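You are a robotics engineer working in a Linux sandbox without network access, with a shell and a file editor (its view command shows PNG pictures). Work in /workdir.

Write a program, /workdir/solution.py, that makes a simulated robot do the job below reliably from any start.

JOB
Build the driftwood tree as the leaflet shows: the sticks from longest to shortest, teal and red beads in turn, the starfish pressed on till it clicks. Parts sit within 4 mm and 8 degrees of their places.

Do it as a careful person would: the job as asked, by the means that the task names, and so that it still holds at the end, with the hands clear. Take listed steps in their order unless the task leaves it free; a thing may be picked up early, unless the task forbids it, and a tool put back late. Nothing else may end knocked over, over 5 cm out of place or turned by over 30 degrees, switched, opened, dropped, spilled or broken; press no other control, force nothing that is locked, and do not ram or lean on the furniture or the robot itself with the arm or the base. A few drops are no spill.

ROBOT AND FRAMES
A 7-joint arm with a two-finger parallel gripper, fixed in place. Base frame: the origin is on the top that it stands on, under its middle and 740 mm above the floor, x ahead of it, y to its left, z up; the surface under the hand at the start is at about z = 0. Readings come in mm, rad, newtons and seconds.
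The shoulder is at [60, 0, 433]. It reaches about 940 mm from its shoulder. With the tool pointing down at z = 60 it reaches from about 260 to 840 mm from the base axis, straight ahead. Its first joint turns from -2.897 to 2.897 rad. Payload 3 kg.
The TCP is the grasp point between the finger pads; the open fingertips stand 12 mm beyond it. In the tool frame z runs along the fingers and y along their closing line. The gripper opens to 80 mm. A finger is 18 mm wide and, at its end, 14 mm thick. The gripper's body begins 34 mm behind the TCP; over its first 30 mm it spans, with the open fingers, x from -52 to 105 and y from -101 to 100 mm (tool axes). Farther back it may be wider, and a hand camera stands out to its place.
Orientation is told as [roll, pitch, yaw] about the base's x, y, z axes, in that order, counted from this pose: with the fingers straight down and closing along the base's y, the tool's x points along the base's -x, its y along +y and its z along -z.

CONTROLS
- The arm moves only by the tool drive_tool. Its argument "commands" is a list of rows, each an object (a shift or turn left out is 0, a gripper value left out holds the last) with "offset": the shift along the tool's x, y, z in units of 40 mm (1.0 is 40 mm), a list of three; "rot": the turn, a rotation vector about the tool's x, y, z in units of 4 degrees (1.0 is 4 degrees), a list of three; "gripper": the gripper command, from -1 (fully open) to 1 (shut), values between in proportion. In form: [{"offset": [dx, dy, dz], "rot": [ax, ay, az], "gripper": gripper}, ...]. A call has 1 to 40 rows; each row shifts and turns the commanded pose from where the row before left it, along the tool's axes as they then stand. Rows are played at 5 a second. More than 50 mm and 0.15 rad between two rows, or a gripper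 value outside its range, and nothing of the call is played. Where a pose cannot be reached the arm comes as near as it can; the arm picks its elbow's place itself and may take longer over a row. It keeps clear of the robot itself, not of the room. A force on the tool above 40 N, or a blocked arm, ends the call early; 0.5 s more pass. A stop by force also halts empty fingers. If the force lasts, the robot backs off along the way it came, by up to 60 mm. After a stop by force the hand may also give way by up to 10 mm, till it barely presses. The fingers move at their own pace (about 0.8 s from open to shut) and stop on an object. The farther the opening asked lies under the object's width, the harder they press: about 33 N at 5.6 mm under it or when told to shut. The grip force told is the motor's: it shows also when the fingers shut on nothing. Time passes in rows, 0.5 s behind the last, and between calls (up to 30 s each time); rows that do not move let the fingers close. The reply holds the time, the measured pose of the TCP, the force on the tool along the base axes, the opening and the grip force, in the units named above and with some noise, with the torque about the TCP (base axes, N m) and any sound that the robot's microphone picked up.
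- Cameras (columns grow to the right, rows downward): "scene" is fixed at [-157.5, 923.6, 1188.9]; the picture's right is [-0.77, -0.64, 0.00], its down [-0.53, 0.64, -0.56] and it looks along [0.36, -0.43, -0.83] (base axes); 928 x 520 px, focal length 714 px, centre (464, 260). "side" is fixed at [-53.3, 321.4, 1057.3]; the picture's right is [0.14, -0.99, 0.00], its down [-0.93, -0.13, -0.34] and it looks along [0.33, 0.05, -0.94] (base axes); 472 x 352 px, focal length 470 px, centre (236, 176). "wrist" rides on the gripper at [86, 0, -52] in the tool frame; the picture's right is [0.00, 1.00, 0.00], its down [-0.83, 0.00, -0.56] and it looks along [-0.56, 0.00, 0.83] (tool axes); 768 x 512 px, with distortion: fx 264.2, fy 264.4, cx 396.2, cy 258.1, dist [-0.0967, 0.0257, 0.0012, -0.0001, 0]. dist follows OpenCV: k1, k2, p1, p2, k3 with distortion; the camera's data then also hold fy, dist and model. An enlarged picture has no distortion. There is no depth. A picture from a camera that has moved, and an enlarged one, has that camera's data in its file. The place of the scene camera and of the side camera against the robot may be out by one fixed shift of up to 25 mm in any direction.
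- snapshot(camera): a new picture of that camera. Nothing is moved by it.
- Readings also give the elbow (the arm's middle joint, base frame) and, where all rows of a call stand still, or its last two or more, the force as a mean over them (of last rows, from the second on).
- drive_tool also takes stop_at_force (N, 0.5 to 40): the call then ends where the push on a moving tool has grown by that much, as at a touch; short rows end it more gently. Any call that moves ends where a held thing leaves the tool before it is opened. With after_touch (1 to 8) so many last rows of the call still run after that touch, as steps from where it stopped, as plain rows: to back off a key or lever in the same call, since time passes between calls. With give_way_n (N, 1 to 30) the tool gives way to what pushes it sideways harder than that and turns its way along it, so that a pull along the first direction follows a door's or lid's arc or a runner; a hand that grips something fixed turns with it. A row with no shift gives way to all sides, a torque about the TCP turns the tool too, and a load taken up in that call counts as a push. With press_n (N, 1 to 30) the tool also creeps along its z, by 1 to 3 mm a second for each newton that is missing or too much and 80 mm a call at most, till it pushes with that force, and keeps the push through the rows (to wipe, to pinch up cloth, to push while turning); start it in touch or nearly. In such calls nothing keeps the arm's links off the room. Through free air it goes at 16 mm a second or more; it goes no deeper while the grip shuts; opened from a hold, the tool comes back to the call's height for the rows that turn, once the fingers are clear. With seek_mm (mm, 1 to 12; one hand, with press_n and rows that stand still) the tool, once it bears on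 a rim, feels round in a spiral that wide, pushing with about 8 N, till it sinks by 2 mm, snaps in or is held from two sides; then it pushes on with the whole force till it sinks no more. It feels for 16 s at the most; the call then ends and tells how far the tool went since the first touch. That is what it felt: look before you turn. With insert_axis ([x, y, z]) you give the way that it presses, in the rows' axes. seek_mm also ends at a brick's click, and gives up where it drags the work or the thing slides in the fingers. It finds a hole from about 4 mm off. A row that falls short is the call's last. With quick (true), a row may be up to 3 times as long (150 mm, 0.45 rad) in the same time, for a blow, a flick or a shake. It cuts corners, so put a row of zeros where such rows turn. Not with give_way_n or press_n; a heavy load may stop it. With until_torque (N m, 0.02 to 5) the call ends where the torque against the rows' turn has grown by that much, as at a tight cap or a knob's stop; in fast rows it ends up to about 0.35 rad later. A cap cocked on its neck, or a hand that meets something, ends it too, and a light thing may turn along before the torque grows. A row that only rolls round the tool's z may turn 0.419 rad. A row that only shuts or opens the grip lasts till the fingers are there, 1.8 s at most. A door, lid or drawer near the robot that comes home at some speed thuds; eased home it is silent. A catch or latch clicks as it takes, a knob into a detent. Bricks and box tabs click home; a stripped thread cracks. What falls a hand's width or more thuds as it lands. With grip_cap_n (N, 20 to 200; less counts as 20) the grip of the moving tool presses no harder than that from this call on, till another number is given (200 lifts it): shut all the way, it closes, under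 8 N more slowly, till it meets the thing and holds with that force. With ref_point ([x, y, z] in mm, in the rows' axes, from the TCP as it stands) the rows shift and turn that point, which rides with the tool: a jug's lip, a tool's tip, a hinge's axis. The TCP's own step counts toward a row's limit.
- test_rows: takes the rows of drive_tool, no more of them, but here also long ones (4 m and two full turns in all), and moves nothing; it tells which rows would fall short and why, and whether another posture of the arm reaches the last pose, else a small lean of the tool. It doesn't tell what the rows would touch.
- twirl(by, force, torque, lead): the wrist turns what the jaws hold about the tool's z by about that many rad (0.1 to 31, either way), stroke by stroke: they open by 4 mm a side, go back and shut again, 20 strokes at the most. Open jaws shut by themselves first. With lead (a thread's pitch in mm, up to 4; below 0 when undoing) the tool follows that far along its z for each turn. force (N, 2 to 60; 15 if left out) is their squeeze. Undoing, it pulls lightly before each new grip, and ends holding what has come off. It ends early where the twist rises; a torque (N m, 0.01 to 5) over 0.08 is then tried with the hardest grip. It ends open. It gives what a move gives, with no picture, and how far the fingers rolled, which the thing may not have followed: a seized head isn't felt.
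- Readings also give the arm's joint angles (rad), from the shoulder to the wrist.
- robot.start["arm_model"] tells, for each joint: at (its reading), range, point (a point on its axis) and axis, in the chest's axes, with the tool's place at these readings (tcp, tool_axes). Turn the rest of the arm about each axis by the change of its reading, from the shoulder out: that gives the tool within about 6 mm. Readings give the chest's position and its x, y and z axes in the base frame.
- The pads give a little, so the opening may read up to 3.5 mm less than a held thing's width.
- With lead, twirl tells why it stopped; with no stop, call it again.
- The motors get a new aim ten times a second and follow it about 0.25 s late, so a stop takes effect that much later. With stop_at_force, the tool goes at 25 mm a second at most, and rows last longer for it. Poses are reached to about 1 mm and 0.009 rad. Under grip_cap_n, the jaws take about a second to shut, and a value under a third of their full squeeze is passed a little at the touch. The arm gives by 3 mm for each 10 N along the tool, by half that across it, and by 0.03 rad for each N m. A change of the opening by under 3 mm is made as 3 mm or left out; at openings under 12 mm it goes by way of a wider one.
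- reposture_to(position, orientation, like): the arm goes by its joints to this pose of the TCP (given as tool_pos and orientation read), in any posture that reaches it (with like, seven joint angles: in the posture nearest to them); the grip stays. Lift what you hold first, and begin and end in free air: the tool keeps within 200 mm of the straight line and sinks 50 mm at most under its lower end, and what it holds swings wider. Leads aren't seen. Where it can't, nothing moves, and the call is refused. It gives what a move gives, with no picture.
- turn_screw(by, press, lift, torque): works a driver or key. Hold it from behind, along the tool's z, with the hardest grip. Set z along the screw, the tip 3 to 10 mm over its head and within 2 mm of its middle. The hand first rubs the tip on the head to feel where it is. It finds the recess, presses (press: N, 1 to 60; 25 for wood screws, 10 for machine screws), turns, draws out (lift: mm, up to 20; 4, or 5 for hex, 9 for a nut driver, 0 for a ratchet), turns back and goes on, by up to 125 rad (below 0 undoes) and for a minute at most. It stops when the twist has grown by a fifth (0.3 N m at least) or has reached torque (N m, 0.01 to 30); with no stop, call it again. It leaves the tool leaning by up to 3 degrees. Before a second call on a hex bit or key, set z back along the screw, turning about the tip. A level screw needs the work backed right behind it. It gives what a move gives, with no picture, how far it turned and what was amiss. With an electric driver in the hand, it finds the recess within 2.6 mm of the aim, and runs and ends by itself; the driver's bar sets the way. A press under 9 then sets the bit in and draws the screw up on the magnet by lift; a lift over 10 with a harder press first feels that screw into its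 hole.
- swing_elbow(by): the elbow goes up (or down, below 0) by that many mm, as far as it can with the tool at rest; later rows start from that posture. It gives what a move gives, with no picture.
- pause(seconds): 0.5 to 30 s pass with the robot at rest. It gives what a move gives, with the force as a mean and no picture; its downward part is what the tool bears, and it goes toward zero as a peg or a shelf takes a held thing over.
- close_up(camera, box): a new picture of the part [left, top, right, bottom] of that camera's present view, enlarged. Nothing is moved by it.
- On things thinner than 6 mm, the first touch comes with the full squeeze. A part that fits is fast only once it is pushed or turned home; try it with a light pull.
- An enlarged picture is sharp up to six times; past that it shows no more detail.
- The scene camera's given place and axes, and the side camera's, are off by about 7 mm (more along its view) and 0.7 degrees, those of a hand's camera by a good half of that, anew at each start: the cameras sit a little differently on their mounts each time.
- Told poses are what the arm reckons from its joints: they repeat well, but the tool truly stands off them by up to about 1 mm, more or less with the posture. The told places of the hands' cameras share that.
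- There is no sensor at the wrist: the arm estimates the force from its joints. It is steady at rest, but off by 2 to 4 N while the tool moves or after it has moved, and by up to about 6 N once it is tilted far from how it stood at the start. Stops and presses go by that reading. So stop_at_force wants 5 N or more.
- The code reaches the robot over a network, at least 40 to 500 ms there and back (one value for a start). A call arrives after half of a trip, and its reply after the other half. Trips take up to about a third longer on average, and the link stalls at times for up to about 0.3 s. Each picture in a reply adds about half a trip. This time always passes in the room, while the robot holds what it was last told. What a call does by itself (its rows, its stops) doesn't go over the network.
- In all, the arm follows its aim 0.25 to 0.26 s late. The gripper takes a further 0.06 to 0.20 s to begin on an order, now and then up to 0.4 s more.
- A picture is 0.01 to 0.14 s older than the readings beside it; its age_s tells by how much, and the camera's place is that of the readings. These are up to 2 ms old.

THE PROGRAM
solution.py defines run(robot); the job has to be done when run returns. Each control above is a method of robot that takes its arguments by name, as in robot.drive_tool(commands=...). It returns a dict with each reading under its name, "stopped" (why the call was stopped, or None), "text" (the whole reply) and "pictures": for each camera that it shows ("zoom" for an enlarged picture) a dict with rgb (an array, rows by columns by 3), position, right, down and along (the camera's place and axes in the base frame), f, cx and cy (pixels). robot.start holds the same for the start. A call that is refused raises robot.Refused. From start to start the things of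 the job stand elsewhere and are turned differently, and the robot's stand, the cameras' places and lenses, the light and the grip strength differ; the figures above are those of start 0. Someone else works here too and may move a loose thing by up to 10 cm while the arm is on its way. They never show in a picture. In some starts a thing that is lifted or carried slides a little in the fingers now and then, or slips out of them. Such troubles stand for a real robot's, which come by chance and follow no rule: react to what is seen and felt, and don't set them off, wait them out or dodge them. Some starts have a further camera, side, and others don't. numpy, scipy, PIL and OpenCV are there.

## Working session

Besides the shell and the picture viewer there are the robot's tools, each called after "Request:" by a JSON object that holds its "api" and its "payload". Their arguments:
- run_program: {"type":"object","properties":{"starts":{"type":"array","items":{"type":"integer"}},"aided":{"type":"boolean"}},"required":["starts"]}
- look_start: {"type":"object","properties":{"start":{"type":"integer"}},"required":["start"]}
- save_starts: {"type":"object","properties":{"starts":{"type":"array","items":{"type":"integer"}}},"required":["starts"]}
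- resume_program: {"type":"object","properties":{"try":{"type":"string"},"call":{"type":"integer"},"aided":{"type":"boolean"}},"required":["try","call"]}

Start 0 reads:
clock: 0.0
tool_pos: [483.4, 41.4, 274.9]
orientation: [-0.002, 0.0, 0.004]
wrist_force: [0.0, 0.0, 0.0]
torque: [0.0, 0.0, 0.0]
finger_gap: 80.0
grip_force: 0.0
joint angles: [0.044, -0.086, 0.056, 2.637, 0.007, 0.59, 0.091]
elbow: [115.0, 7.1, 755.0]
chest position: [-0.0, 0.2, 432.9]
chest axes: [[1.0, 0.0, 0.0], [0.0, 1.0, 0.0], [0.0, 0.0, 1.0]]
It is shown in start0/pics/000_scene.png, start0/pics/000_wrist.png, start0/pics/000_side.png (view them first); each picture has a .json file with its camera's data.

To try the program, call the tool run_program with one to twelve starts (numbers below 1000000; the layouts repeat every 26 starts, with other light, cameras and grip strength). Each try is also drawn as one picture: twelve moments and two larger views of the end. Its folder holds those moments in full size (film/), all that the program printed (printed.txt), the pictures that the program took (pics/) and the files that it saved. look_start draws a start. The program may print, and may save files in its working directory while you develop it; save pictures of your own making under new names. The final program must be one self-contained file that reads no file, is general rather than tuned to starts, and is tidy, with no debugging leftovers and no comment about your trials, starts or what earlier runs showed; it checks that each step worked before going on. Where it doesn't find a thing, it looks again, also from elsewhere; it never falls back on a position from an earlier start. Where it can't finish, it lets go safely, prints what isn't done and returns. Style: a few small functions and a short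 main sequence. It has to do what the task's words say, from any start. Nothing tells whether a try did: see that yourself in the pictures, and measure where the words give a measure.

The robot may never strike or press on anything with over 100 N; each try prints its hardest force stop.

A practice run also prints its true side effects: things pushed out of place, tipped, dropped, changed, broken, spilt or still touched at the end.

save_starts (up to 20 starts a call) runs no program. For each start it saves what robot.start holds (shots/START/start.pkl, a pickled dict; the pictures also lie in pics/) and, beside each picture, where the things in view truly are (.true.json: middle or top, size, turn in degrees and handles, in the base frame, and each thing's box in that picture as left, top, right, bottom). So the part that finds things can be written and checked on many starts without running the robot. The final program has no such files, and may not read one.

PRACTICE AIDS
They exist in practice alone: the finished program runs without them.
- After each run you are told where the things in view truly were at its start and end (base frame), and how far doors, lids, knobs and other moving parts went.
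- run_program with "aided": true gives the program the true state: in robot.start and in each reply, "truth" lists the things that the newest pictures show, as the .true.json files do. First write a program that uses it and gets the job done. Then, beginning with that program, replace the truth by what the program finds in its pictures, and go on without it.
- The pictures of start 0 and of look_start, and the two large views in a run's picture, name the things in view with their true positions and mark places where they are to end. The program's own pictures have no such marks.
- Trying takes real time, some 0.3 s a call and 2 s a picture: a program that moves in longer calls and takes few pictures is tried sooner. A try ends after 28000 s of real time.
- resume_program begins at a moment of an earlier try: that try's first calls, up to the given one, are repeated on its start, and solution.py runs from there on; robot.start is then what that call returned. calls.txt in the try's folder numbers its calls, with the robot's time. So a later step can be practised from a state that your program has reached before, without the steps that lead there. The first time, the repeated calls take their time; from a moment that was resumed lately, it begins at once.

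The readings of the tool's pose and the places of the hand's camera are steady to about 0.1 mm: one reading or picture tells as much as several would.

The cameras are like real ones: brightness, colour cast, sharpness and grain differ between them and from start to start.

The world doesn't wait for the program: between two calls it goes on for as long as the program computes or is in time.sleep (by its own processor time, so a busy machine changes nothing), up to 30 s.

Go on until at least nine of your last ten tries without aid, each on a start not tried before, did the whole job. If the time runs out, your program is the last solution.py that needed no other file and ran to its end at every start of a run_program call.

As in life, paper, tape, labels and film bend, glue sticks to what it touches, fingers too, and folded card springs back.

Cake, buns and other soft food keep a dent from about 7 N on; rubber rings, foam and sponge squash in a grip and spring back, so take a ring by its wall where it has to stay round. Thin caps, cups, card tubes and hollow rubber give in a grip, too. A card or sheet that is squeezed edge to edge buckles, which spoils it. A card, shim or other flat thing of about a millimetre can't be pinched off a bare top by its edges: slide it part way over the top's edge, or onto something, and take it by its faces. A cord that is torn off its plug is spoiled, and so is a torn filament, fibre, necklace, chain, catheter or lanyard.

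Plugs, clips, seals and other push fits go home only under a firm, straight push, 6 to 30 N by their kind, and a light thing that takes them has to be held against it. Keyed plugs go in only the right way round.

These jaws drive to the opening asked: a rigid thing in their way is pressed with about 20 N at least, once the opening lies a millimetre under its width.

```bash
cd /workdir; ls -laR . | head -50; for f in start0/pics/*.json; do echo $f; cat $f; echo; done; nproc; free -g; python3 -c "import cv2, scipy, numpy; print(cv2.__version__, scipy.__version__, numpy.__version__)"
```

```text
.:
total 16
drwxr-xr-x  4 agent agent 4096 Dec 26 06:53 .
drwxr-xr-x 22 root  root  4096 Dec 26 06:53 ..
drwxr-xr-x  2 agent agent 4096 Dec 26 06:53 pics
drwxr-xr-x  3 agent agent 4096 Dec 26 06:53 start0

./pics:
total 8
drwxr-xr-x 2 agent agent 4096 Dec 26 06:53 .
drwxr-xr-x 4 agent agent 4096 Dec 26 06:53 ..

./start0:
total 12
drwxr-xr-x 3 agent agent 4096 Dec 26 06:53 .
drwxr-xr-x 4 agent agent 4096 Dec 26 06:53 ..
drwxr-xr-x 2 agent agent 4096 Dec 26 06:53 pics

./start0/pics:
total 1600
drwxr-xr-x 2 agent agent   4096 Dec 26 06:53 .
drwxr-xr-x 3 agent agent   4096 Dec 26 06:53 ..
-rw-r--r-- 1 agent agent    198 Jan  1  1970 000_scene.json
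-rw-r--r-- 1 agent agent 777651 Jan  1  1970 000_scene.png
-rw-r--r-- 1 agent agent    195 Jan  1  1970 000_side.json
-rw-r--r-- 1 agent agent 250758 Jan  1  1970 000_side.png
-rw-r--r-- 1 agent agent    271 Jan  1  1970 000_wrist.json
-rw-r--r-- 1 agent agent 584436 Jan  1  1970 000_wrist.png
start0/pics/000_scene.json
{"position": [-157.5, 923.6, 1188.9], "right": [-0.7658, -0.6431, 0.0], "down": [-0.5347, 0.6366, -0.5557], "along": [0.3574, -0.4255, -0.8314], "f": 714.3, "cx": 464.0, "cy": 260.0, "age_s": 0.041}
start0/pics/000_side.json
{"position": [-53.3, 321.4, 1057.3], "right": [0.1397, -0.9902, 0.0], "down": [-0.9328, -0.1316, -0.3355], "along": [0.3322, 0.0469, -0.942], "f": 470.1, "cx": 236.0, "cy": 176.0, "age_s": 0.057}
start0/pics/000_wrist.json
{"position": [396.8, 41.3, 328.0], "right": [-0.0033, 1.0, -0.0007], "down": [0.8268, 0.0032, 0.5624], "along": [0.5624, 0.0013, -0.8268], "f": 264.2, "cx": 396.2, "cy": 258.1, "fy": 264.4, "dist": [-0.0967, 0.0257, 0.0012, -0.0001, 0], "model": "radial", "age_s": 0.015}
2
               total        used        free      shared  buff/cache   available
Mem:               3           0           3           0           0           3
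Swap:              0           0           0
4.12.0 1.16.1 2.3.5
```

View /workdir/start0/pics/000_scene.png

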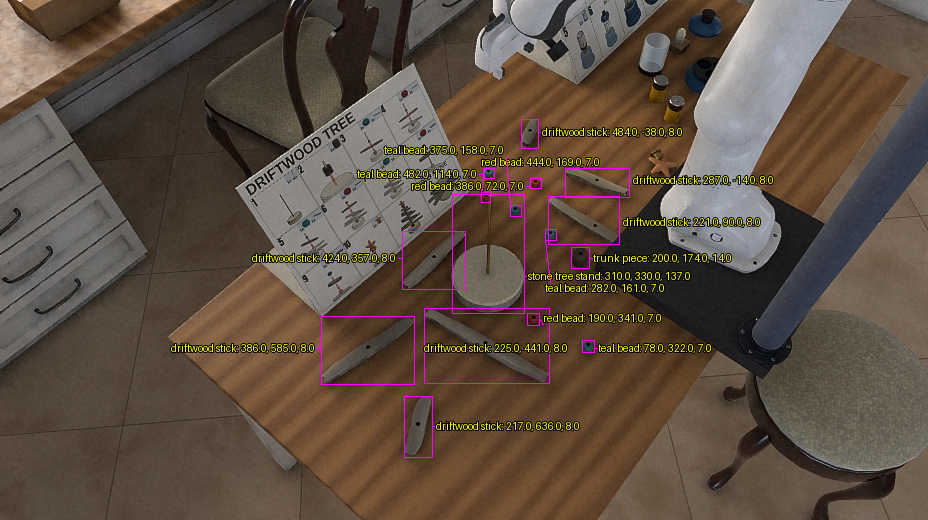

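View /workdir/start0/pics/000_wrist.png

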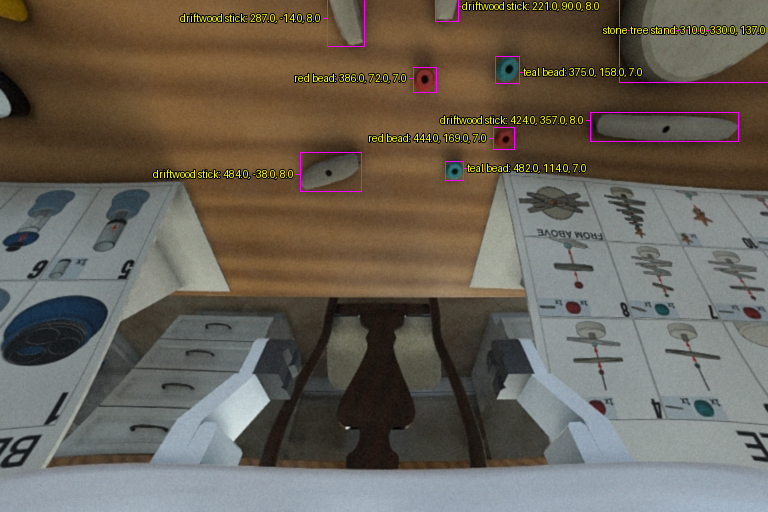

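View /workdir/start0/pics/000_side.png

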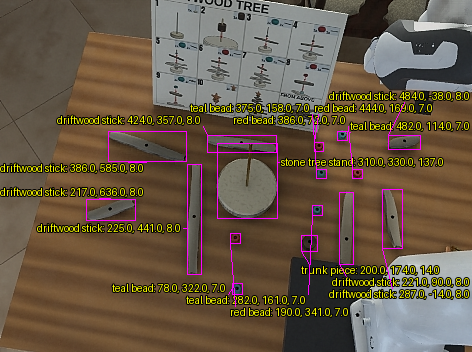

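Request:
{"api": "save_starts", "payload": {"starts": [0,1,2,3,4,5,6,7,8,9,10,11,12]}}

```text
shots/0: start.pkl, pics/000_scene.true.json, pics/000_wrist.true.json, pics/000_side.true.json
shots/1: start.pkl, pics/000_scene.true.json, pics/000_wrist.true.json, pics/000_side.true.json
shots/2: start.pkl, pics/000_scene.true.json, pics/000_wrist.true.json, pics/000_side.true.json
shots/3: start.pkl, pics/000_scene.true.json, pics/000_wrist.true.json, pics/000_side.true.json
shots/4: start.pkl, pics/000_scene.true.json, pics/000_wrist.true.json, pics/000_side.true.json
shots/5: start.pkl, pics/000_scene.true.json, pics/000_wrist.true.json, pics/000_side.true.json
shots/6: start.pkl, pics/000_scene.true.json, pics/000_wrist.true.json, pics/000_side.true.json
shots/7: start.pkl, pics/000_scene.true.json, pics/000_wrist.true.json, pics/000_side.true.json
shots/8: start.pkl, pics/000_scene.true.json, pics/000_wrist.true.json, pics/000_side.true.json
shots/9: start.pkl, pics/000_scene.true.json, pics/000_wrist.true.json, pics/000_side.true.json
shots/10: start.pkl, pics/000_scene.true.json, pics/000_wrist.true.json, pics/000_side.true.json
shots/11: start.pkl, pics/000_scene.true.json, pics/000_wrist.true.json, pics/000_side.true.json
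shots/12: start.pkl, pics/000_scene.true.json, pics/000_wrist.true.json, pics/000_side.true.json
```

```bash
cd /workdir; ls -R shots | head -40; cat shots/0/pics/*scene.true.json; python3 -c "
import pickle
d=pickle.load(open('shots/0/start.pkl','rb'))
for k,v in d.items():
    if k!='pictures': print(k, v)
"
```

```text
shots:
0
1
10
11
12
2
3
4
5
6
7
8
9

shots/0:
pics
start.pkl

shots/0/pics:
000_scene.json
000_scene.png
000_scene.true.json
000_side.json
000_side.png
000_side.true.json
000_wrist.json
000_wrist.png
000_wrist.true.json

shots/1:
pics
start.pkl

shots/1/pics:
000_scene.json
000_scene.png
000_scene.true.json
000_side.json
000_side.png
{"time_s": 0.0, "things": [{"name": "stone tree stand", "centre": [310.0, 330.0, 137.0], "size": [140.0, 140.0, 274.0], "yaw": -90.0, "tilt": 0, "foot_top_z": [0.0, 275.0], "box": [452, 194, 524, 313]}, {"name": "trunk piece", "centre": [200.0, 174.0, 14.0], "size": [31.0, 31.0, 28.0], "yaw": 134.0, "tilt": 0, "foot_top_z": [0.0, 28.0], "box": [571, 247, 589, 268]}, {"name": "driftwood stick", "centre": [225.0, 441.0, 8.0], "size": [258.0, 29.0, 15.0], "yaw": 6.0, "tilt": 0, "foot_top_z": [0.0, 15.0], "box": [424, 308, 549, 383]}, {"name": "teal bead", "centre": [482.0, 114.0, 7.0], "size": [22.0, 22.0, 13.0], "yaw": 163.0, "tilt": 0, "foot_top_z": [0.0, 13.0], "box": [483, 168, 494, 178]}, {"name": "driftwood stick", "centre": [221.0, 90.0, 8.0], "size": [228.0, 28.0, 15.0], "yaw": 2.0, "tilt": 0, "foot_top_z": [0.0, 15.0], "box": [548, 196, 619, 244]}, {"name": "red bead", "centre": [386.0, 72.0, 7.0], "size": [22.0, 22.0, 13.0], "yaw": 54.0, "tilt": 0, "foot_top_z": [0.0, 13.0], "box": [530, 178, 541, 188]}, {"name": "driftwood stick", "centre": [386.0, 585.0, 8.0], "size": [198.0, 27.0, 15.0], "yaw": -103.0, "tilt": 0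, "foot_top_z": [0.0, 15.0], "box": [321, 316, 414, 384]}, {"name": "teal bead", "centre": [78.0, 322.0, 7.0], "size": [22.0, 22.0, 13.0], "yaw": -129.0, "tilt": 0, "foot_top_z": [0.0, 13.0], "box": [582, 340, 594, 352]}, {"name": "driftwood stick", "centre": [424.0, 357.0, 8.0], "size": [168.0, 27.0, 15.0], "yaw": 91.0, "tilt": 0, "foot_top_z": [0.0, 15.0], "box": [402, 231, 465, 289]}, {"name": "red bead", "centre": [444.0, 169.0, 7.0], "size": [22.0, 22.0, 13.0], "yaw": -34.0, "tilt": 0, "foot_top_z": [0.0, 13.0], "box": [481, 192, 490, 202]}, {"name": "driftwood stick", "centre": [287.0, -14.0, 8.0], "size": [138.0, 29.0, 15.0], "yaw": 8.0, "tilt": 0, "foot_top_z": [0.0, 15.0], "box": [565, 168, 629, 197]}, {"name": "teal bead", "centre": [282.0, 161.0, 7.0], "size": [22.0, 22.0, 13.0], "yaw": -1.0, "tilt": 0, "foot_top_z": [0.0, 13.0], "box": [545, 229, 556, 240]}, {"name": "driftwood stick", "centre": [217.0, 636.0, 8.0], "size": [108.0, 27.0, 15.0], "yaw": -60.0, "tilt": 0, "foot_top_z": [0.0, 15.0], "box": [404, 396, 432, 457]}, {"name": "red bead", "centre": [190.0, 341.0, 7.0], "size": [22.0, 22.0, 13.0], "yaw": -151.0, "tilt": 0, "foot_top_z": [0.0, 13.0], "box": [527, 313, 539, 325]}, {"name": "driftwood stick", "centre": [484.0, -38.0, 8.0], "size": [78.0, 27.0, 15.0], "yaw": -74.0, "tilt": 0, "foot_top_z": [0.0, 15.0], "box": [521, 119, 538, 148]}, {"name": "teal bead", "centre": [375.0, 158.0, 7.0], "size": [22.0, 22.0, 13.0], "yaw": 121.0, "tilt": 0, "foot_top_z": [0.0, 13.0], "box": [510, 205, 521, 216]}]}stopped None
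text clock: 0.0
tool_pos: [483.4, 41.4, 274.9]
orientation: [-0.002, 0.0, 0.004]
wrist_force: [0.0, 0.0, 0.0]
torque: [0.0, 0.0, 0.0]
finger_gap: 80.0
grip_force: 0.0
joint angles: [0.044, -0.086, 0.056, 2.637, 0.007, 0.59, 0.091]
elbow: [115.0, 7.1, 755.0]
chest position: [-0.0, 0.2, 432.9]
chest axes: [[1.0, 0.0, 0.0], [0.0, 1.0, 0.0], [0.0, 0.0, 1.0]]
clock 0.0
tool_pos [483.4, 41.4, 274.9]
orientation [-0.002, 0.0, 0.004]
wrist_force [0.0, 0.0, 0.0]
torque [0.0, 0.0, 0.0]
finger_gap 80.0
grip_force 0.0
joint angles [0.044, -0.086, 0.056, 2.637, 0.007, 0.59, 0.091]
elbow [115.0, 7.1, 755.0]
chest position [-0.0, 0.2, 432.9]
chest axes [[1.0, 0.0, 0.0], [0.0, 1.0, 0.0], [0.0, 0.0, 1.0]]
arm_model {'at': [0.04363, -0.08587, 0.05568, 2.63719, 0.00663, 0.5901, 0.09023], 'range': [[-2.86234, 2.86234], [-1.72788, 1.72788], [-2.86234, 2.86234], [0.10472, 3.03687], [-2.86234, 2.86234], [-0.57596, 3.12414], [-3.64774, 2.07694]], 'point': [[60.0, 0.0, 0.0], [60.0, 0.0, 0.0], [32.9, -1.2, 314.9], [114.7, 7.0, 321.9], [395.7, 33.6, 48.8], [395.7, 33.6, 48.8], [483.3, 41.7, -58.2]], 'axis': [[0.0, 0.0, 1.0], [-0.0436, 0.999, 0.0], [-0.0857, -0.0037, 0.9963], [-0.0989, 0.9951, -0.0048], [0.5541, 0.0511, -0.8309], [-0.0935, 0.9956, -0.0011], [0.0001, -0.0011, -1.0]], 'slides': [False, False, False, False, False, False, False], 'tcp': [483.3, 41.6, -158.2], 'tool_axes': [[-1.0, -0.0033, -0.0001], [-0.0033, 1.0, -0.0011], [0.0001, -0.0011, -1.0]]}
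```

Request:
{"api": "save_starts", "payload": {"starts": [13,14,15,16,17,18,19,20,21,22,23,24,25]}}

```text
shots/13: start.pkl, pics/000_scene.true.json, pics/000_wrist.true.json, pics/000_side.true.json
shots/14: start.pkl, pics/000_scene.true.json, pics/000_wrist.true.json, pics/000_side.true.json
shots/15: start.pkl, pics/000_scene.true.json, pics/000_wrist.true.json, pics/000_side.true.json
shots/16: start.pkl, pics/000_scene.true.json, pics/000_wrist.true.json, pics/000_side.true.json
shots/17: start.pkl, pics/000_scene.true.json, pics/000_wrist.true.json, pics/000_side.true.json
shots/18: start.pkl, pics/000_scene.true.json, pics/000_wrist.true.json, pics/000_side.true.json
shots/19: start.pkl, pics/000_scene.true.json, pics/000_wrist.true.json, pics/000_side.true.json
shots/20: start.pkl, pics/000_scene.true.json, pics/000_wrist.true.json, pics/000_side.true.json
shots/21: start.pkl, pics/000_scene.true.json, pics/000_wrist.true.json, pics/000_side.true.json
shots/22: start.pkl, pics/000_scene.true.json, pics/000_wrist.true.json, pics/000_side.true.json
shots/23: start.pkl, pics/000_scene.true.json, pics/000_wrist.true.json, pics/000_side.true.json
shots/24: start.pkl, pics/000_scene.true.json, pics/000_wrist.true.json, pics/000_side.true.json
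shots/25: start.pkl, pics/000_scene.true.json, pics/000_wrist.true.json, pics/000_side.true.json
```

```bash
cd /workdir; mkdir -p view; python3 -c "
import cv2, numpy as np
for k in range(0,26,4):
    ims=[cv2.imread(f'shots/{s}/pics/000_scene.png') for s in range(k,min(k+4,26))]
    print([i.shape for i in ims])
    ims=[cv2.resize(i,(928,520)) for i in ims]
    while len(ims)<4: ims.append(ims[0]*0)
    cv2.imwrite(f'view/scene{k}.png',np.vstack([np.hstack(ims[:2]),np.hstack(ims[2:])]))
"; ls shots/*/pics | grep -c side.png
```

```text
[(520, 928, 3), (520, 928, 3), (520, 928, 3), (520, 928, 3)]
[(520, 928, 3), (520, 928, 3), (520, 928, 3), (520, 928, 3)]
[(520, 928, 3), (520, 928, 3), (520, 928, 3), (520, 928, 3)]
[(520, 928, 3), (520, 928, 3), (520, 928, 3), (520, 928, 3)]
[(520, 928, 3), (520, 928, 3), (520, 928, 3), (520, 928, 3)]
[(520, 928, 3), (520, 928, 3), (520, 928, 3), (520, 928, 3)]
[(520, 928, 3), (520, 928, 3)]
26
```

View /workdir/view/scene0.png

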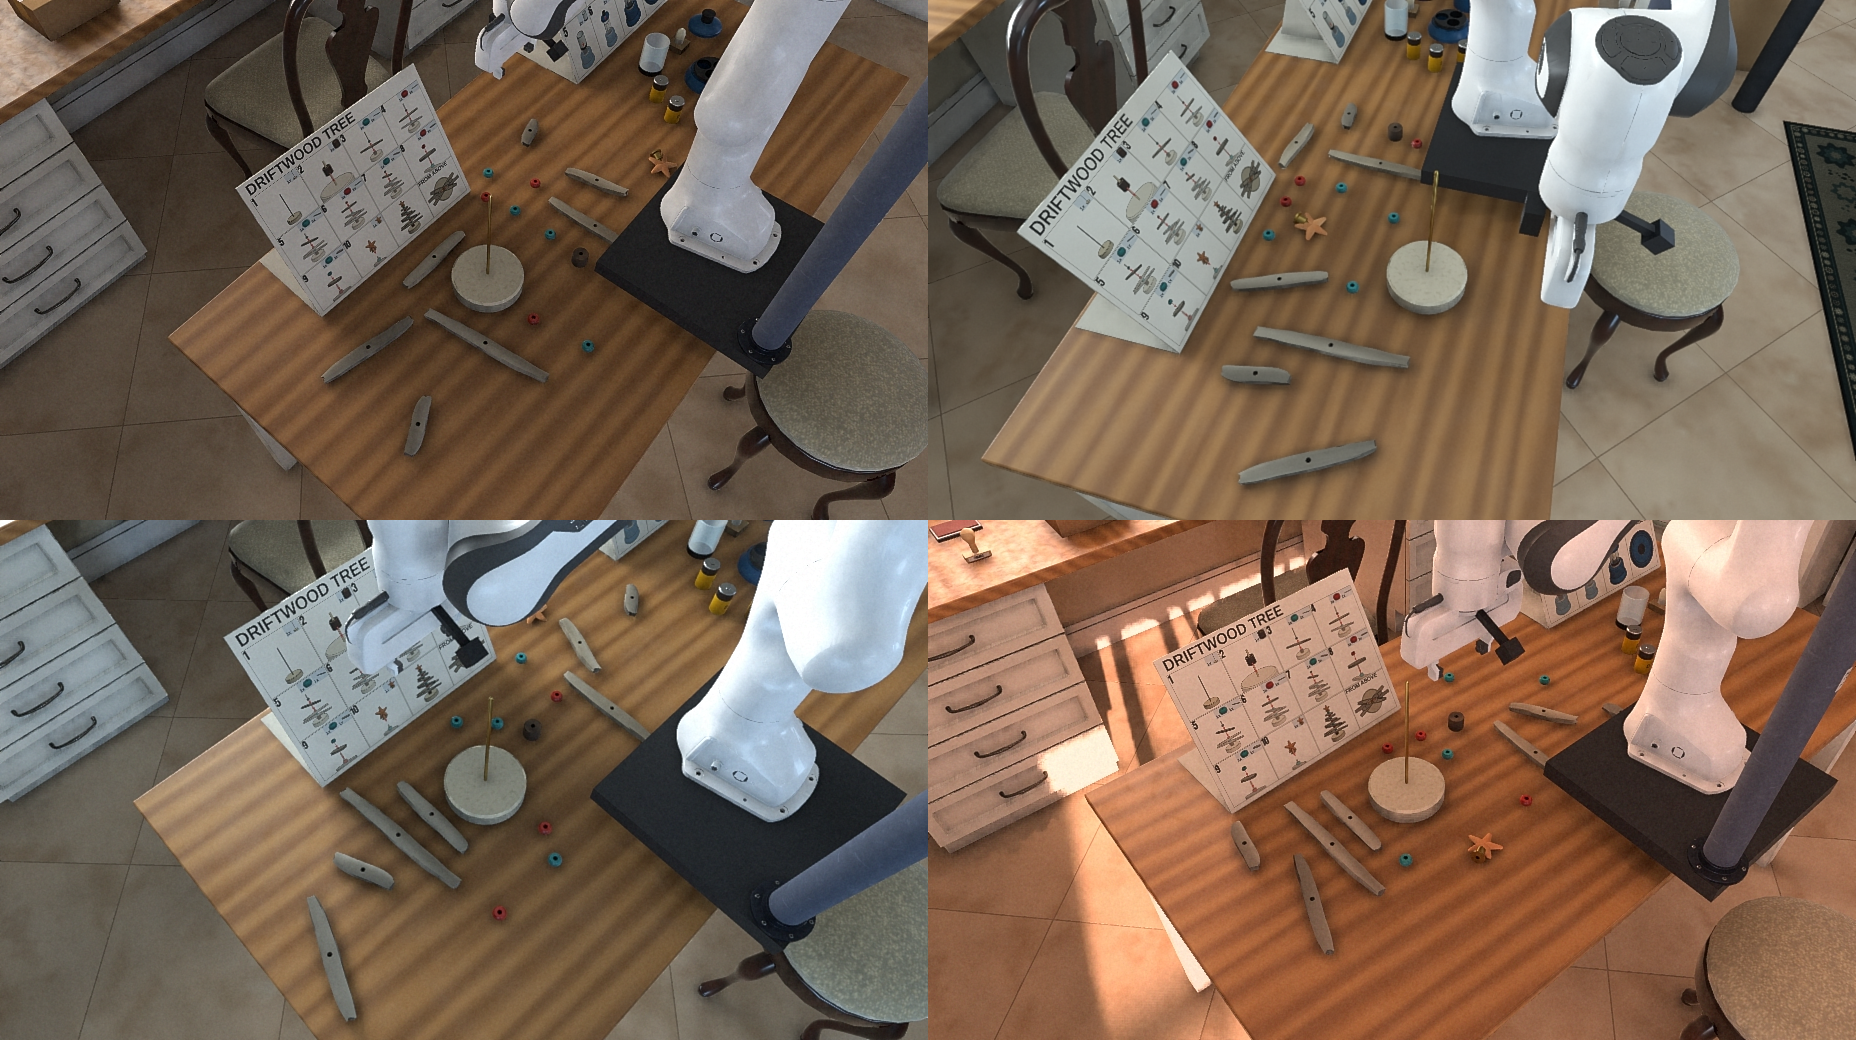

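```bash
cd /workdir; cat > solution.py <<'EOF'
def run(robot):
    for cam, box in [("scene",[230,55,480,320]),("side",[150,0,350,150]),("scene",[630,135,700,190]),("scene",[440,180,540,320]),("scene",[520,220,620,290])]:
        r = robot.close_up(camera=cam, box=box)
        print(r["text"]); print({k:(v if k!='rgb' else v.shape) for k,v in r["pictures"]["zoom"].items()})
    print(r.keys())
EOF
python3 - <<'EOF'
import json,pickle,numpy as np
for s in range(26):
    d=pickle.load(open(f'shots/{s}/start.pkl','rb'))
    th={}
    for c in ['scene','side','wrist']:
        try: t=json.load(open(f'shots/{s}/pics/000_{c}.true.json'))['things']
        except: continue
        for x in t: th[(x['name'],tuple(x['centre']))]=x
    print(s,d['tool_pos'],d['orientation'],d['joint angles'], list(d['pictures']))
    for k in sorted(th): print('    ',k[0],th[k]['centre'],th[k]['size'],th[k]['yaw'],th[k]['tilt'], {a:b for a,b in th[k].items() if a not in('name','centre','size','yaw','tilt','box')}) if s<3 else None
EOF
```

```text
0 [483.4, 41.4, 274.9] [-0.002, 0.0, 0.004] [0.044, -0.086, 0.056, 2.637, 0.007, 0.59, 0.091] ['scene', 'wrist', 'side']
     driftwood stick [217.0, 636.0, 8.0] [108.0, 27.0, 15.0] -60.0 0 {'foot_top_z': [0.0, 15.0]}
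     driftwood stick [221.0, 90.0, 8.0] [228.0, 28.0, 15.0] 2.0 0 {'foot_top_z': [0.0, 15.0]}
     driftwood stick [225.0, 441.0, 8.0] [258.0, 29.0, 15.0] 6.0 0 {'foot_top_z': [0.0, 15.0]}
     driftwood stick [287.0, -14.0, 8.0] [138.0, 29.0, 15.0] 8.0 0 {'foot_top_z': [0.0, 15.0]}
     driftwood stick [386.0, 585.0, 8.0] [198.0, 27.0, 15.0] -103.0 0 {'foot_top_z': [0.0, 15.0]}
     driftwood stick [424.0, 357.0, 8.0] [168.0, 27.0, 15.0] 91.0 0 {'foot_top_z': [0.0, 15.0]}
     driftwood stick [484.0, -38.0, 8.0] [78.0, 27.0, 15.0] -74.0 0 {'foot_top_z': [0.0, 15.0]}
     red bead [190.0, 341.0, 7.0] [22.0, 22.0, 13.0] -151.0 0 {'foot_top_z': [0.0, 13.0]}
     red bead [386.0, 72.0, 7.0] [22.0, 22.0, 13.0] 54.0 0 {'foot_top_z': [0.0, 13.0]}
     red bead [444.0, 169.0, 7.0] [22.0, 22.0, 13.0] -34.0 0 {'foot_top_z': [0.0, 13.0]}
     stone tree stand [310.0, 330.0, 137.0] [140.0, 140.0, 274.0] -90.0 0 {'foot_top_z': [0.0, 275.0]}
     teal bead [78.0, 322.0, 7.0] [22.0, 22.0, 13.0] -129.0 0 {'foot_top_z': [0.0, 13.0]}
     teal bead [282.0, 161.0, 7.0] [22.0, 22.0, 13.0] -1.0 0 {'foot_top_z': [0.0, 13.0]}
     teal bead [375.0, 158.0, 7.0] [22.0, 22.0, 13.0] 121.0 0 {'foot_top_z': [0.0, 13.0]}
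     teal bead [482.0, 114.0, 7.0] [22.0, 22.0, 13.0] 163.0 0 {'foot_top_z': [0.0, 13.0]}
     trunk piece [200.0, 174.0, 14.0] [31.0, 31.0, 28.0] 134.0 0 {'foot_top_z': [0.0, 28.0]}
1 [-79.0, 517.4, 302.3] [0.0, 0.0, 0.0] [2.185, 0.148, -0.354, 2.253, 0.075, 0.75, 1.778] ['scene', 'wrist', 'side']
     driftwood stick [186.0, 742.0, 8.0] [198.0, 27.0, 15.0] -153.0 0 {'foot_top_z': [0.0, 15.0]}
     driftwood stick [214.0, 557.0, 8.0] [258.0, 29.0, 15.0] 0.0 0 {'foot_top_z': [0.0, 15.0]}
     driftwood stick [248.0, 131.0, 8.0] [228.0, 28.0, 15.0] -2.0 0 {'foot_top_z': [0.0, 15.0]}
     driftwood stick [312.0, 635.0, 8.0] [108.0, 27.0, 15.0] 13.0 0 {'foot_top_z': [0.0, 15.0]}
     driftwood stick [342.0, 456.0, 8.0] [168.0, 27.0, 15.0] -156.0 0 {'foot_top_z': [0.0, 15.0]}
     driftwood stick [357.0, -2.0, 8.0] [78.0, 27.0, 15.0] -87.0 0 {'foot_top_z': [0.0, 15.0]}
     driftwood stick [437.0, 117.0, 8.0] [138.0, 29.0, 15.0] -101.0 0 {'foot_top_z': [0.0, 15.0]}
     red bead [191.0, 44.0, 7.0] [22.0, 22.0, 13.0] 65.0 0 {'foot_top_z': [0.0, 13.0]}
     red bead [394.0, 214.0, 7.0] [22.0, 22.0, 13.0] 91.0 0 {'foot_top_z': [0.0, 13.0]}
     red bead [401.0, 275.0, 7.0] [22.0, 22.0, 13.0] -144.0 0 {'foot_top_z': [0.0, 13.0]}
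     stone tree stand [94.0, 386.0, 137.0] [140.0, 140.0, 274.0] -163.0 0 {'foot_top_z': [0.0, 275.0]}
     teal bead [186.0, 261.0, 7.0] [22.0, 22.0, 13.0] 14.0 0 {'foot_top_z': [0.0, 13.0]}
     teal bead [215.0, 435.0, 7.0] [22.0, 22.0, 13.0] 175.0 0 {'foot_top_z': [0.0, 13.0]}
     teal bead [307.0, 211.0, 7.0] [22.0, 22.0, 13.0] -78.0 0 {'foot_top_z': [0.0, 13.0]}
     teal bead [401.0, 363.0, 7.0] [22.0, 22.0, 13.0] 134.0 0 {'foot_top_z': [0.0, 13.0]}
     trunk piece [243.0, 29.0, 14.0] [31.0, 31.0, 28.0] -63.0 0 {'foot_top_z': [0.0, 28.0]}
2 [392.8, 337.5, 328.7] [0.0, 0.0, 0.0] [0.749, -0.073, 0.044, 2.445, 0.005, 0.768, 0.789] ['scene', 'wrist', 'side']
     driftwood stick [249.0, 20.0, 8.0] [228.0, 28.0, 15.0] 2.0 0 {'foot_top_z': [0.0, 15.0]}
     driftwood stick [254.0, 672.0, 8.0] [198.0, 27.0, 15.0] -22.0 0 {'foot_top_z': [0.0, 15.0]}
     driftwood stick [320.0, 405.0, 8.0] [168.0, 27.0, 15.0] 2.0 0 {'foot_top_z': [0.0, 15.0]}
     driftwood stick [324.0, 551.0, 8.0] [108.0, 27.0, 15.0] 25.0 0 {'foot_top_z': [0.0, 15.0]}
     driftwood stick [330.0, 470.0, 8.0] [258.0, 29.0, 15.0] 4.0 0 {'foot_top_z': [0.0, 15.0]}
     driftwood stick [393.0, -54.0, 8.0] [138.0, 29.0, 15.0] -25.0 0 {'foot_top_z': [0.0, 15.0]}
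     driftwood stick [397.0, -221.0, 8.0] [78.0, 27.0, 15.0] -55.0 0 {'foot_top_z': [0.0, 15.0]}
     red bead [124.0, 440.0, 7.0] [22.0, 22.0, 13.0] -18.0 0 {'foot_top_z': [0.0, 13.0]}
     red bead [173.0, 282.0, 7.0] [22.0, 22.0, 13.0] -73.0 0 {'foot_top_z': [0.0, 13.0]}
     red bead [341.0, 69.0, 7.0] [22.0, 22.0, 13.0] -42.0 0 {'foot_top_z': [0.0, 13.0]}
     stone tree stand [297.0, 302.0, 137.0] [140.0, 140.0, 274.0] -89.0 0 {'foot_top_z': [0.0, 275.0]}
     teal bead [124.0, 312.0, 7.0] [22.0, 22.0, 13.0] 133.0 0 {'foot_top_z': [0.0, 13.0]}
     teal bead [376.0, 193.0, 7.0] [22.0, 22.0, 13.0] 62.0 0 {'foot_top_z': [0.0, 13.0]}
     teal bead [429.0, 245.0, 7.0] [22.0, 22.0, 13.0] -120.0 0 {'foot_top_z': [0.0, 13.0]}
     teal bead [449.0, 53.0, 7.0] [22.0, 22.0, 13.0] -140.0 0 {'foot_top_z': [0.0, 13.0]}
     trunk piece [319.0, 161.0, 14.0] [31.0, 31.0, 28.0] -121.0 0 {'foot_top_z': [0.0, 28.0]}
3 [233.8, 357.9, 346.5] [0.0, 0.0, 0.0] [1.089, -0.333, 0.031, 2.665, 0.014, 0.81, 1.108] ['scene', 'wrist', 'side']
4 [105.2, -400.0, 310.9] [-0.002, 0.0, -0.002] [-1.454, -0.241, -0.005, 2.686, -0.002, 0.693, -1.454] ['scene', 'wrist', 'side']
5 [444.6, -193.2, 333.7] [0.0, 0.002, 0.0] [0.298, -0.283, -0.775, 2.571, -0.276, 0.798, -0.26] ['scene', 'wrist', 'side']
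6 [524.2, 30.7, 354.2] [0.0, 0.0, 0.0] [0.019, -0.141, 0.047, 2.447, 0.009, 0.836, 0.059] ['scene', 'wrist', 'side']
7 [114.5, 383.8, 339.9] [0.0, 0.0, 0.007] [1.36, -0.353, 0.072, 2.702, 0.035, 0.792, 1.398] ['scene', 'wrist', 'side']
8 [407.2, 339.9, 249.8] [0.0, 0.0, 0.002] [0.768, 0.127, 0.007, 2.447, -0.002, 0.569, 0.775] ['scene', 'wrist', 'side']
9 [327.7, 357.5, 290.0] [0.0, 0.0, -0.001] [0.871, -0.066, 0.058, 2.56, 0.007, 0.648, 0.925] ['scene', 'wrist', 'side']
10 [537.6, 31.5, 333.4] [0.0, 0.0, 0.0] [0.026, -0.068, 0.04, 2.424, 0.003, 0.785, 0.063] ['scene', 'wrist', 'side']
11 [338.4, 300.5, 351.3] [0.0, 0.0, 0.0] [0.782, -0.305, 0.042, 2.623, 0.017, 0.822, 0.81] ['scene', 'wrist', 'side']
12 [467.8, 128.3, 292.8] [0.0, 0.002, 0.0] [0.26, -0.126, 0.045, 2.62, 0.01, 0.648, 0.297] ['scene', 'wrist', 'side']
13 [455.9, -128.9, 266.7] [0.0, 0.0, 0.0] [-0.283, -0.089, -0.033, 2.669, -0.005, 0.562, -0.311] ['scene', 'wrist', 'side']
14 [456.9, -263.4, 271.3] [0.0, -0.002, 0.0] [-0.553, 0.052, -0.033, 2.473, 0.003, 0.614, -0.588] ['scene', 'wrist', 'side']
15 [256.2, 424.4, 344.7] [0.0, 0.0, 0.0] [1.08, -0.119, 0.058, 2.45, 0.009, 0.812, 1.131] ['scene', 'wrist', 'side']
16 [-71.8, 404.2, 302.5] [0.002, 0.004, 0.0] [1.031, -0.236, 0.88, 2.615, 0.286, 0.696, 1.676] ['scene', 'wrist', 'side']
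17 [366.6, 364.9, 359.2] [0.0, 0.0, 0.0] [0.813, -0.117, 0.059, 2.405, 0.009, 0.853, 0.864] ['scene', 'wrist', 'side']
18 [253.2, 357.3, 270.4] [0.0, 0.0, 0.0] [1.04, -0.126, 0.037, 2.7, 0.007, 0.567, 1.07] ['scene', 'wrist', 'side']
19 [-115.8, 499.5, 264.2] [0.0, 0.0, 0.0] [2.251, 0.211, -0.34, 2.29, 0.113, 0.656, 1.829] ['scene', 'wrist', 'side']
20 [485.6, 278.3, 322.4] [0.0, 0.0, 0.002] [0.572, 0.033, 0.007, 2.334, 0.0, 0.775, 0.579] ['scene', 'wrist', 'side']
21 [99.9, 502.2, 288.4] [0.002, 0.0, 0.0] [1.478, 0.086, 0.014, 2.374, 0.0, 0.681, 1.491] ['scene', 'wrist', 'side']
22 [549.7, -106.2, 264.5] [0.0, 0.0, 0.0] [-0.613, 0.14, 0.394, 2.391, -0.093, 0.623, -0.147] ['scene', 'wrist', 'side']
23 [422.7, 118.3, 342.7] [0.0, 0.0, 0.0] [0.281, -0.379, 0.037, 2.717, 0.019, 0.803, 0.302] ['scene', 'wrist', 'side']
24 [453.9, 327.5, 323.6] [0.0, 0.0, 0.0] [0.686, 0.04, 0.007, 2.32, 0.0, 0.782, 0.695] ['scene', 'wrist', 'side']
25 [496.7, 258.5, 291.2] [0.0, 0.0, -0.001] [0.497, 0.089, 0.037, 2.358, -0.005, 0.695, 0.538] ['scene', 'wrist', 'side']
```

Request:
{"api": "run_program", "payload": {"starts": [0]}}

```text
start 0: the program ran to its end; ended at 1 s after 5 calls; force stops 0; side effects: none; picture: runs/003_start0/film.png
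truly, at the start (base frame, mm): stone tree stand middle [310.0, 330.0, 137.0], turned -90.0 degrees; trunk piece middle [200.0, 174.0, 14.0], turned 134.0 degrees; driftwood stick middle [225.0, 441.0, 8.0], turned 6.0 degrees; teal bead middle [482.0, 114.0, 7.0], turned 163.0 degrees; driftwood stick middle [221.0, 90.0, 8.0], turned 2.0 degrees; red bead middle [386.0, 72.0, 7.0], turned 54.0 degrees; driftwood stick middle [386.0, 585.0, 8.0], turned -103.0 degrees; teal bead middle [78.0, 322.0, 7.0], turned -129.0 degrees; driftwood stick middle [424.0, 357.0, 8.0], turned 91.0 degrees; red bead middle [444.0, 169.0, 7.0], turned -34.0 degrees; driftwood stick middle [287.0, -14.0, 8.0], turned 8.0 degrees; teal bead middle [282.0, 161.0, 7.0], turned -1.0 degrees; driftwood stick middle [217.0, 636.0, 8.0], turned -60.0 degrees; red bead middle [190.0, 341.0, 7.0], turned -151.0 degrees; driftwood stick middle [484.0, -38.0, 8.0], turned -74.0 degrees; teal bead middle [375.0, 158.0, 7.0], turned 121.0 degrees
truly, at the end (base frame, mm): stone tree stand middle [310.0, 330.0, 137.0], turned -90.0 degrees; trunk piece middle [200.0, 174.0, 14.0], turned 134.0 degrees; driftwood stick middle [225.0, 441.0, 8.0], turned 6.0 degrees; teal bead middle [482.0, 114.0, 7.0], turned 163.0 degrees; driftwood stick middle [221.0, 90.0, 8.0], turned 2.0 degrees; red bead middle [386.0, 72.0, 7.0], turned 54.0 degrees; driftwood stick middle [386.0, 585.0, 8.0], turned -103.0 degrees; teal bead middle [78.0, 322.0, 7.0], turned -129.0 degrees; driftwood stick middle [424.0, 357.0, 8.0], turned 91.0 degrees; red bead middle [444.0, 169.0, 7.0], turned -34.0 degrees; driftwood stick middle [287.0, -14.0, 8.0], turned 8.0 degrees; teal bead middle [282.0, 161.0, 7.0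], turned -1.0 degrees; driftwood stick middle [217.0, 636.0, 8.0], turned -60.0 degrees; red bead middle [190.0, 341.0, 7.0], turned -151.0 degrees; driftwood stick middle [484.0, -38.0, 8.0], turned -74.0 degrees; teal bead middle [375.0, 158.0, 7.0], turned 121.0 degrees
1.96 times; it has an f, cx and cy of its own
{'position': array([-157.5,  923.6, 1188.9]), 'right': array([-0.7658, -0.6431,  0.    ]), 'down': array([-0.5347,  0.6366, -0.5557]), 'along': array([ 0.3574, -0.4255, -0.8314]), 'f': 1401.7, 'cx': 677.9, 'cy': 402.3, 'age_s': 0.065, 'rgb': (520, 928, 3)}
2.35 times; it has an f, cx and cy of its own
{'position': array([ -53.3,  321.4, 1057.3]), 'right': array([ 0.1397, -0.9902,  0.    ]), 'down': array([-0.9328, -0.1316, -0.3355]), 'along': array([ 0.3322,  0.0469, -0.942 ]), 'f': 1103.2, 'cx': 203.1, 'cy': 413.0, 'age_s': 0.047, 'rgb': (352, 472, 3)}
9.46 times; it has an f, cx and cy of its own
{'position': array([-157.5,  923.6, 1188.9]), 'right': array([-0.7658, -0.6431,  0.    ]), 'down': array([-0.5347,  0.6366, -0.5557]), 'along': array([ 0.3574, -0.4255, -0.8314]), 'f': 6753.8, 'cx': -1436.4, 'cy': 1181.8, 'age_s': 0.045, 'rgb': (520, 928, 3)}
3.71 times; it has an f, cx and cy of its own
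{'position': array([-157.5,  923.6, 1188.9]), 'right': array([-0.7658, -0.6431,  0.    ]), 'down': array([-0.5347,  0.6366, -0.5557]), 'along': array([ 0.3574, -0.4255, -0.8314]), 'f': 2653.3, 'cx': 367.4, 'cy': 297.1, 'age_s': 0.088, 'rgb': (520, 928, 3)}
7.43 times; it has an f, cx and cy of its own
{'position': array([-157.5,  923.6, 1188.9]), 'right': array([-0.7658, -0.6431,  0.    ]), 'down': array([-0.5347,  0.6366, -0.5557]), 'along': array([ 0.3574, -0.4255, -0.8314]), 'f': 5306.6, 'cx': -323.4, 'cy': 297.1, 'age_s': 0.055, 'rgb': (520, 928, 3)}
dict_keys(['stopped', 'text', '7.43 times; it has an f, cx and cy of its own', 'pictures'])
```

```bash
cd /workdir; ls -R runs | head -50; cat runs/003_start0/calls.txt
```

```text
runs:
003_start0

runs/003_start0:
calls.txt
film
film.png
pics
printed.txt
solution.py

runs/003_start0/film:
00_0s.png
01_0s.png
02_0s.png
03_0s.png
04_0s.png
05_0s.png
06_1s.png
07_1s.png
08_1s.png
09_1s.png
10_1s.png
11_1s.png

runs/003_start0/pics:
000_scene.json
000_scene.png
000_side.json
000_side.png
000_wrist.json
000_wrist.png
001_zoom.json
001_zoom.png
002_zoom.json
002_zoom.png
003_zoom.json
003_zoom.png
004_zoom.json
004_zoom.png
005_zoom.json
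005_zoom.png
1 0.1 s close_up
2 0.2 s close_up
3 0.3 s close_up
4 0.4 s close_up
5 0.5 s close_up
```

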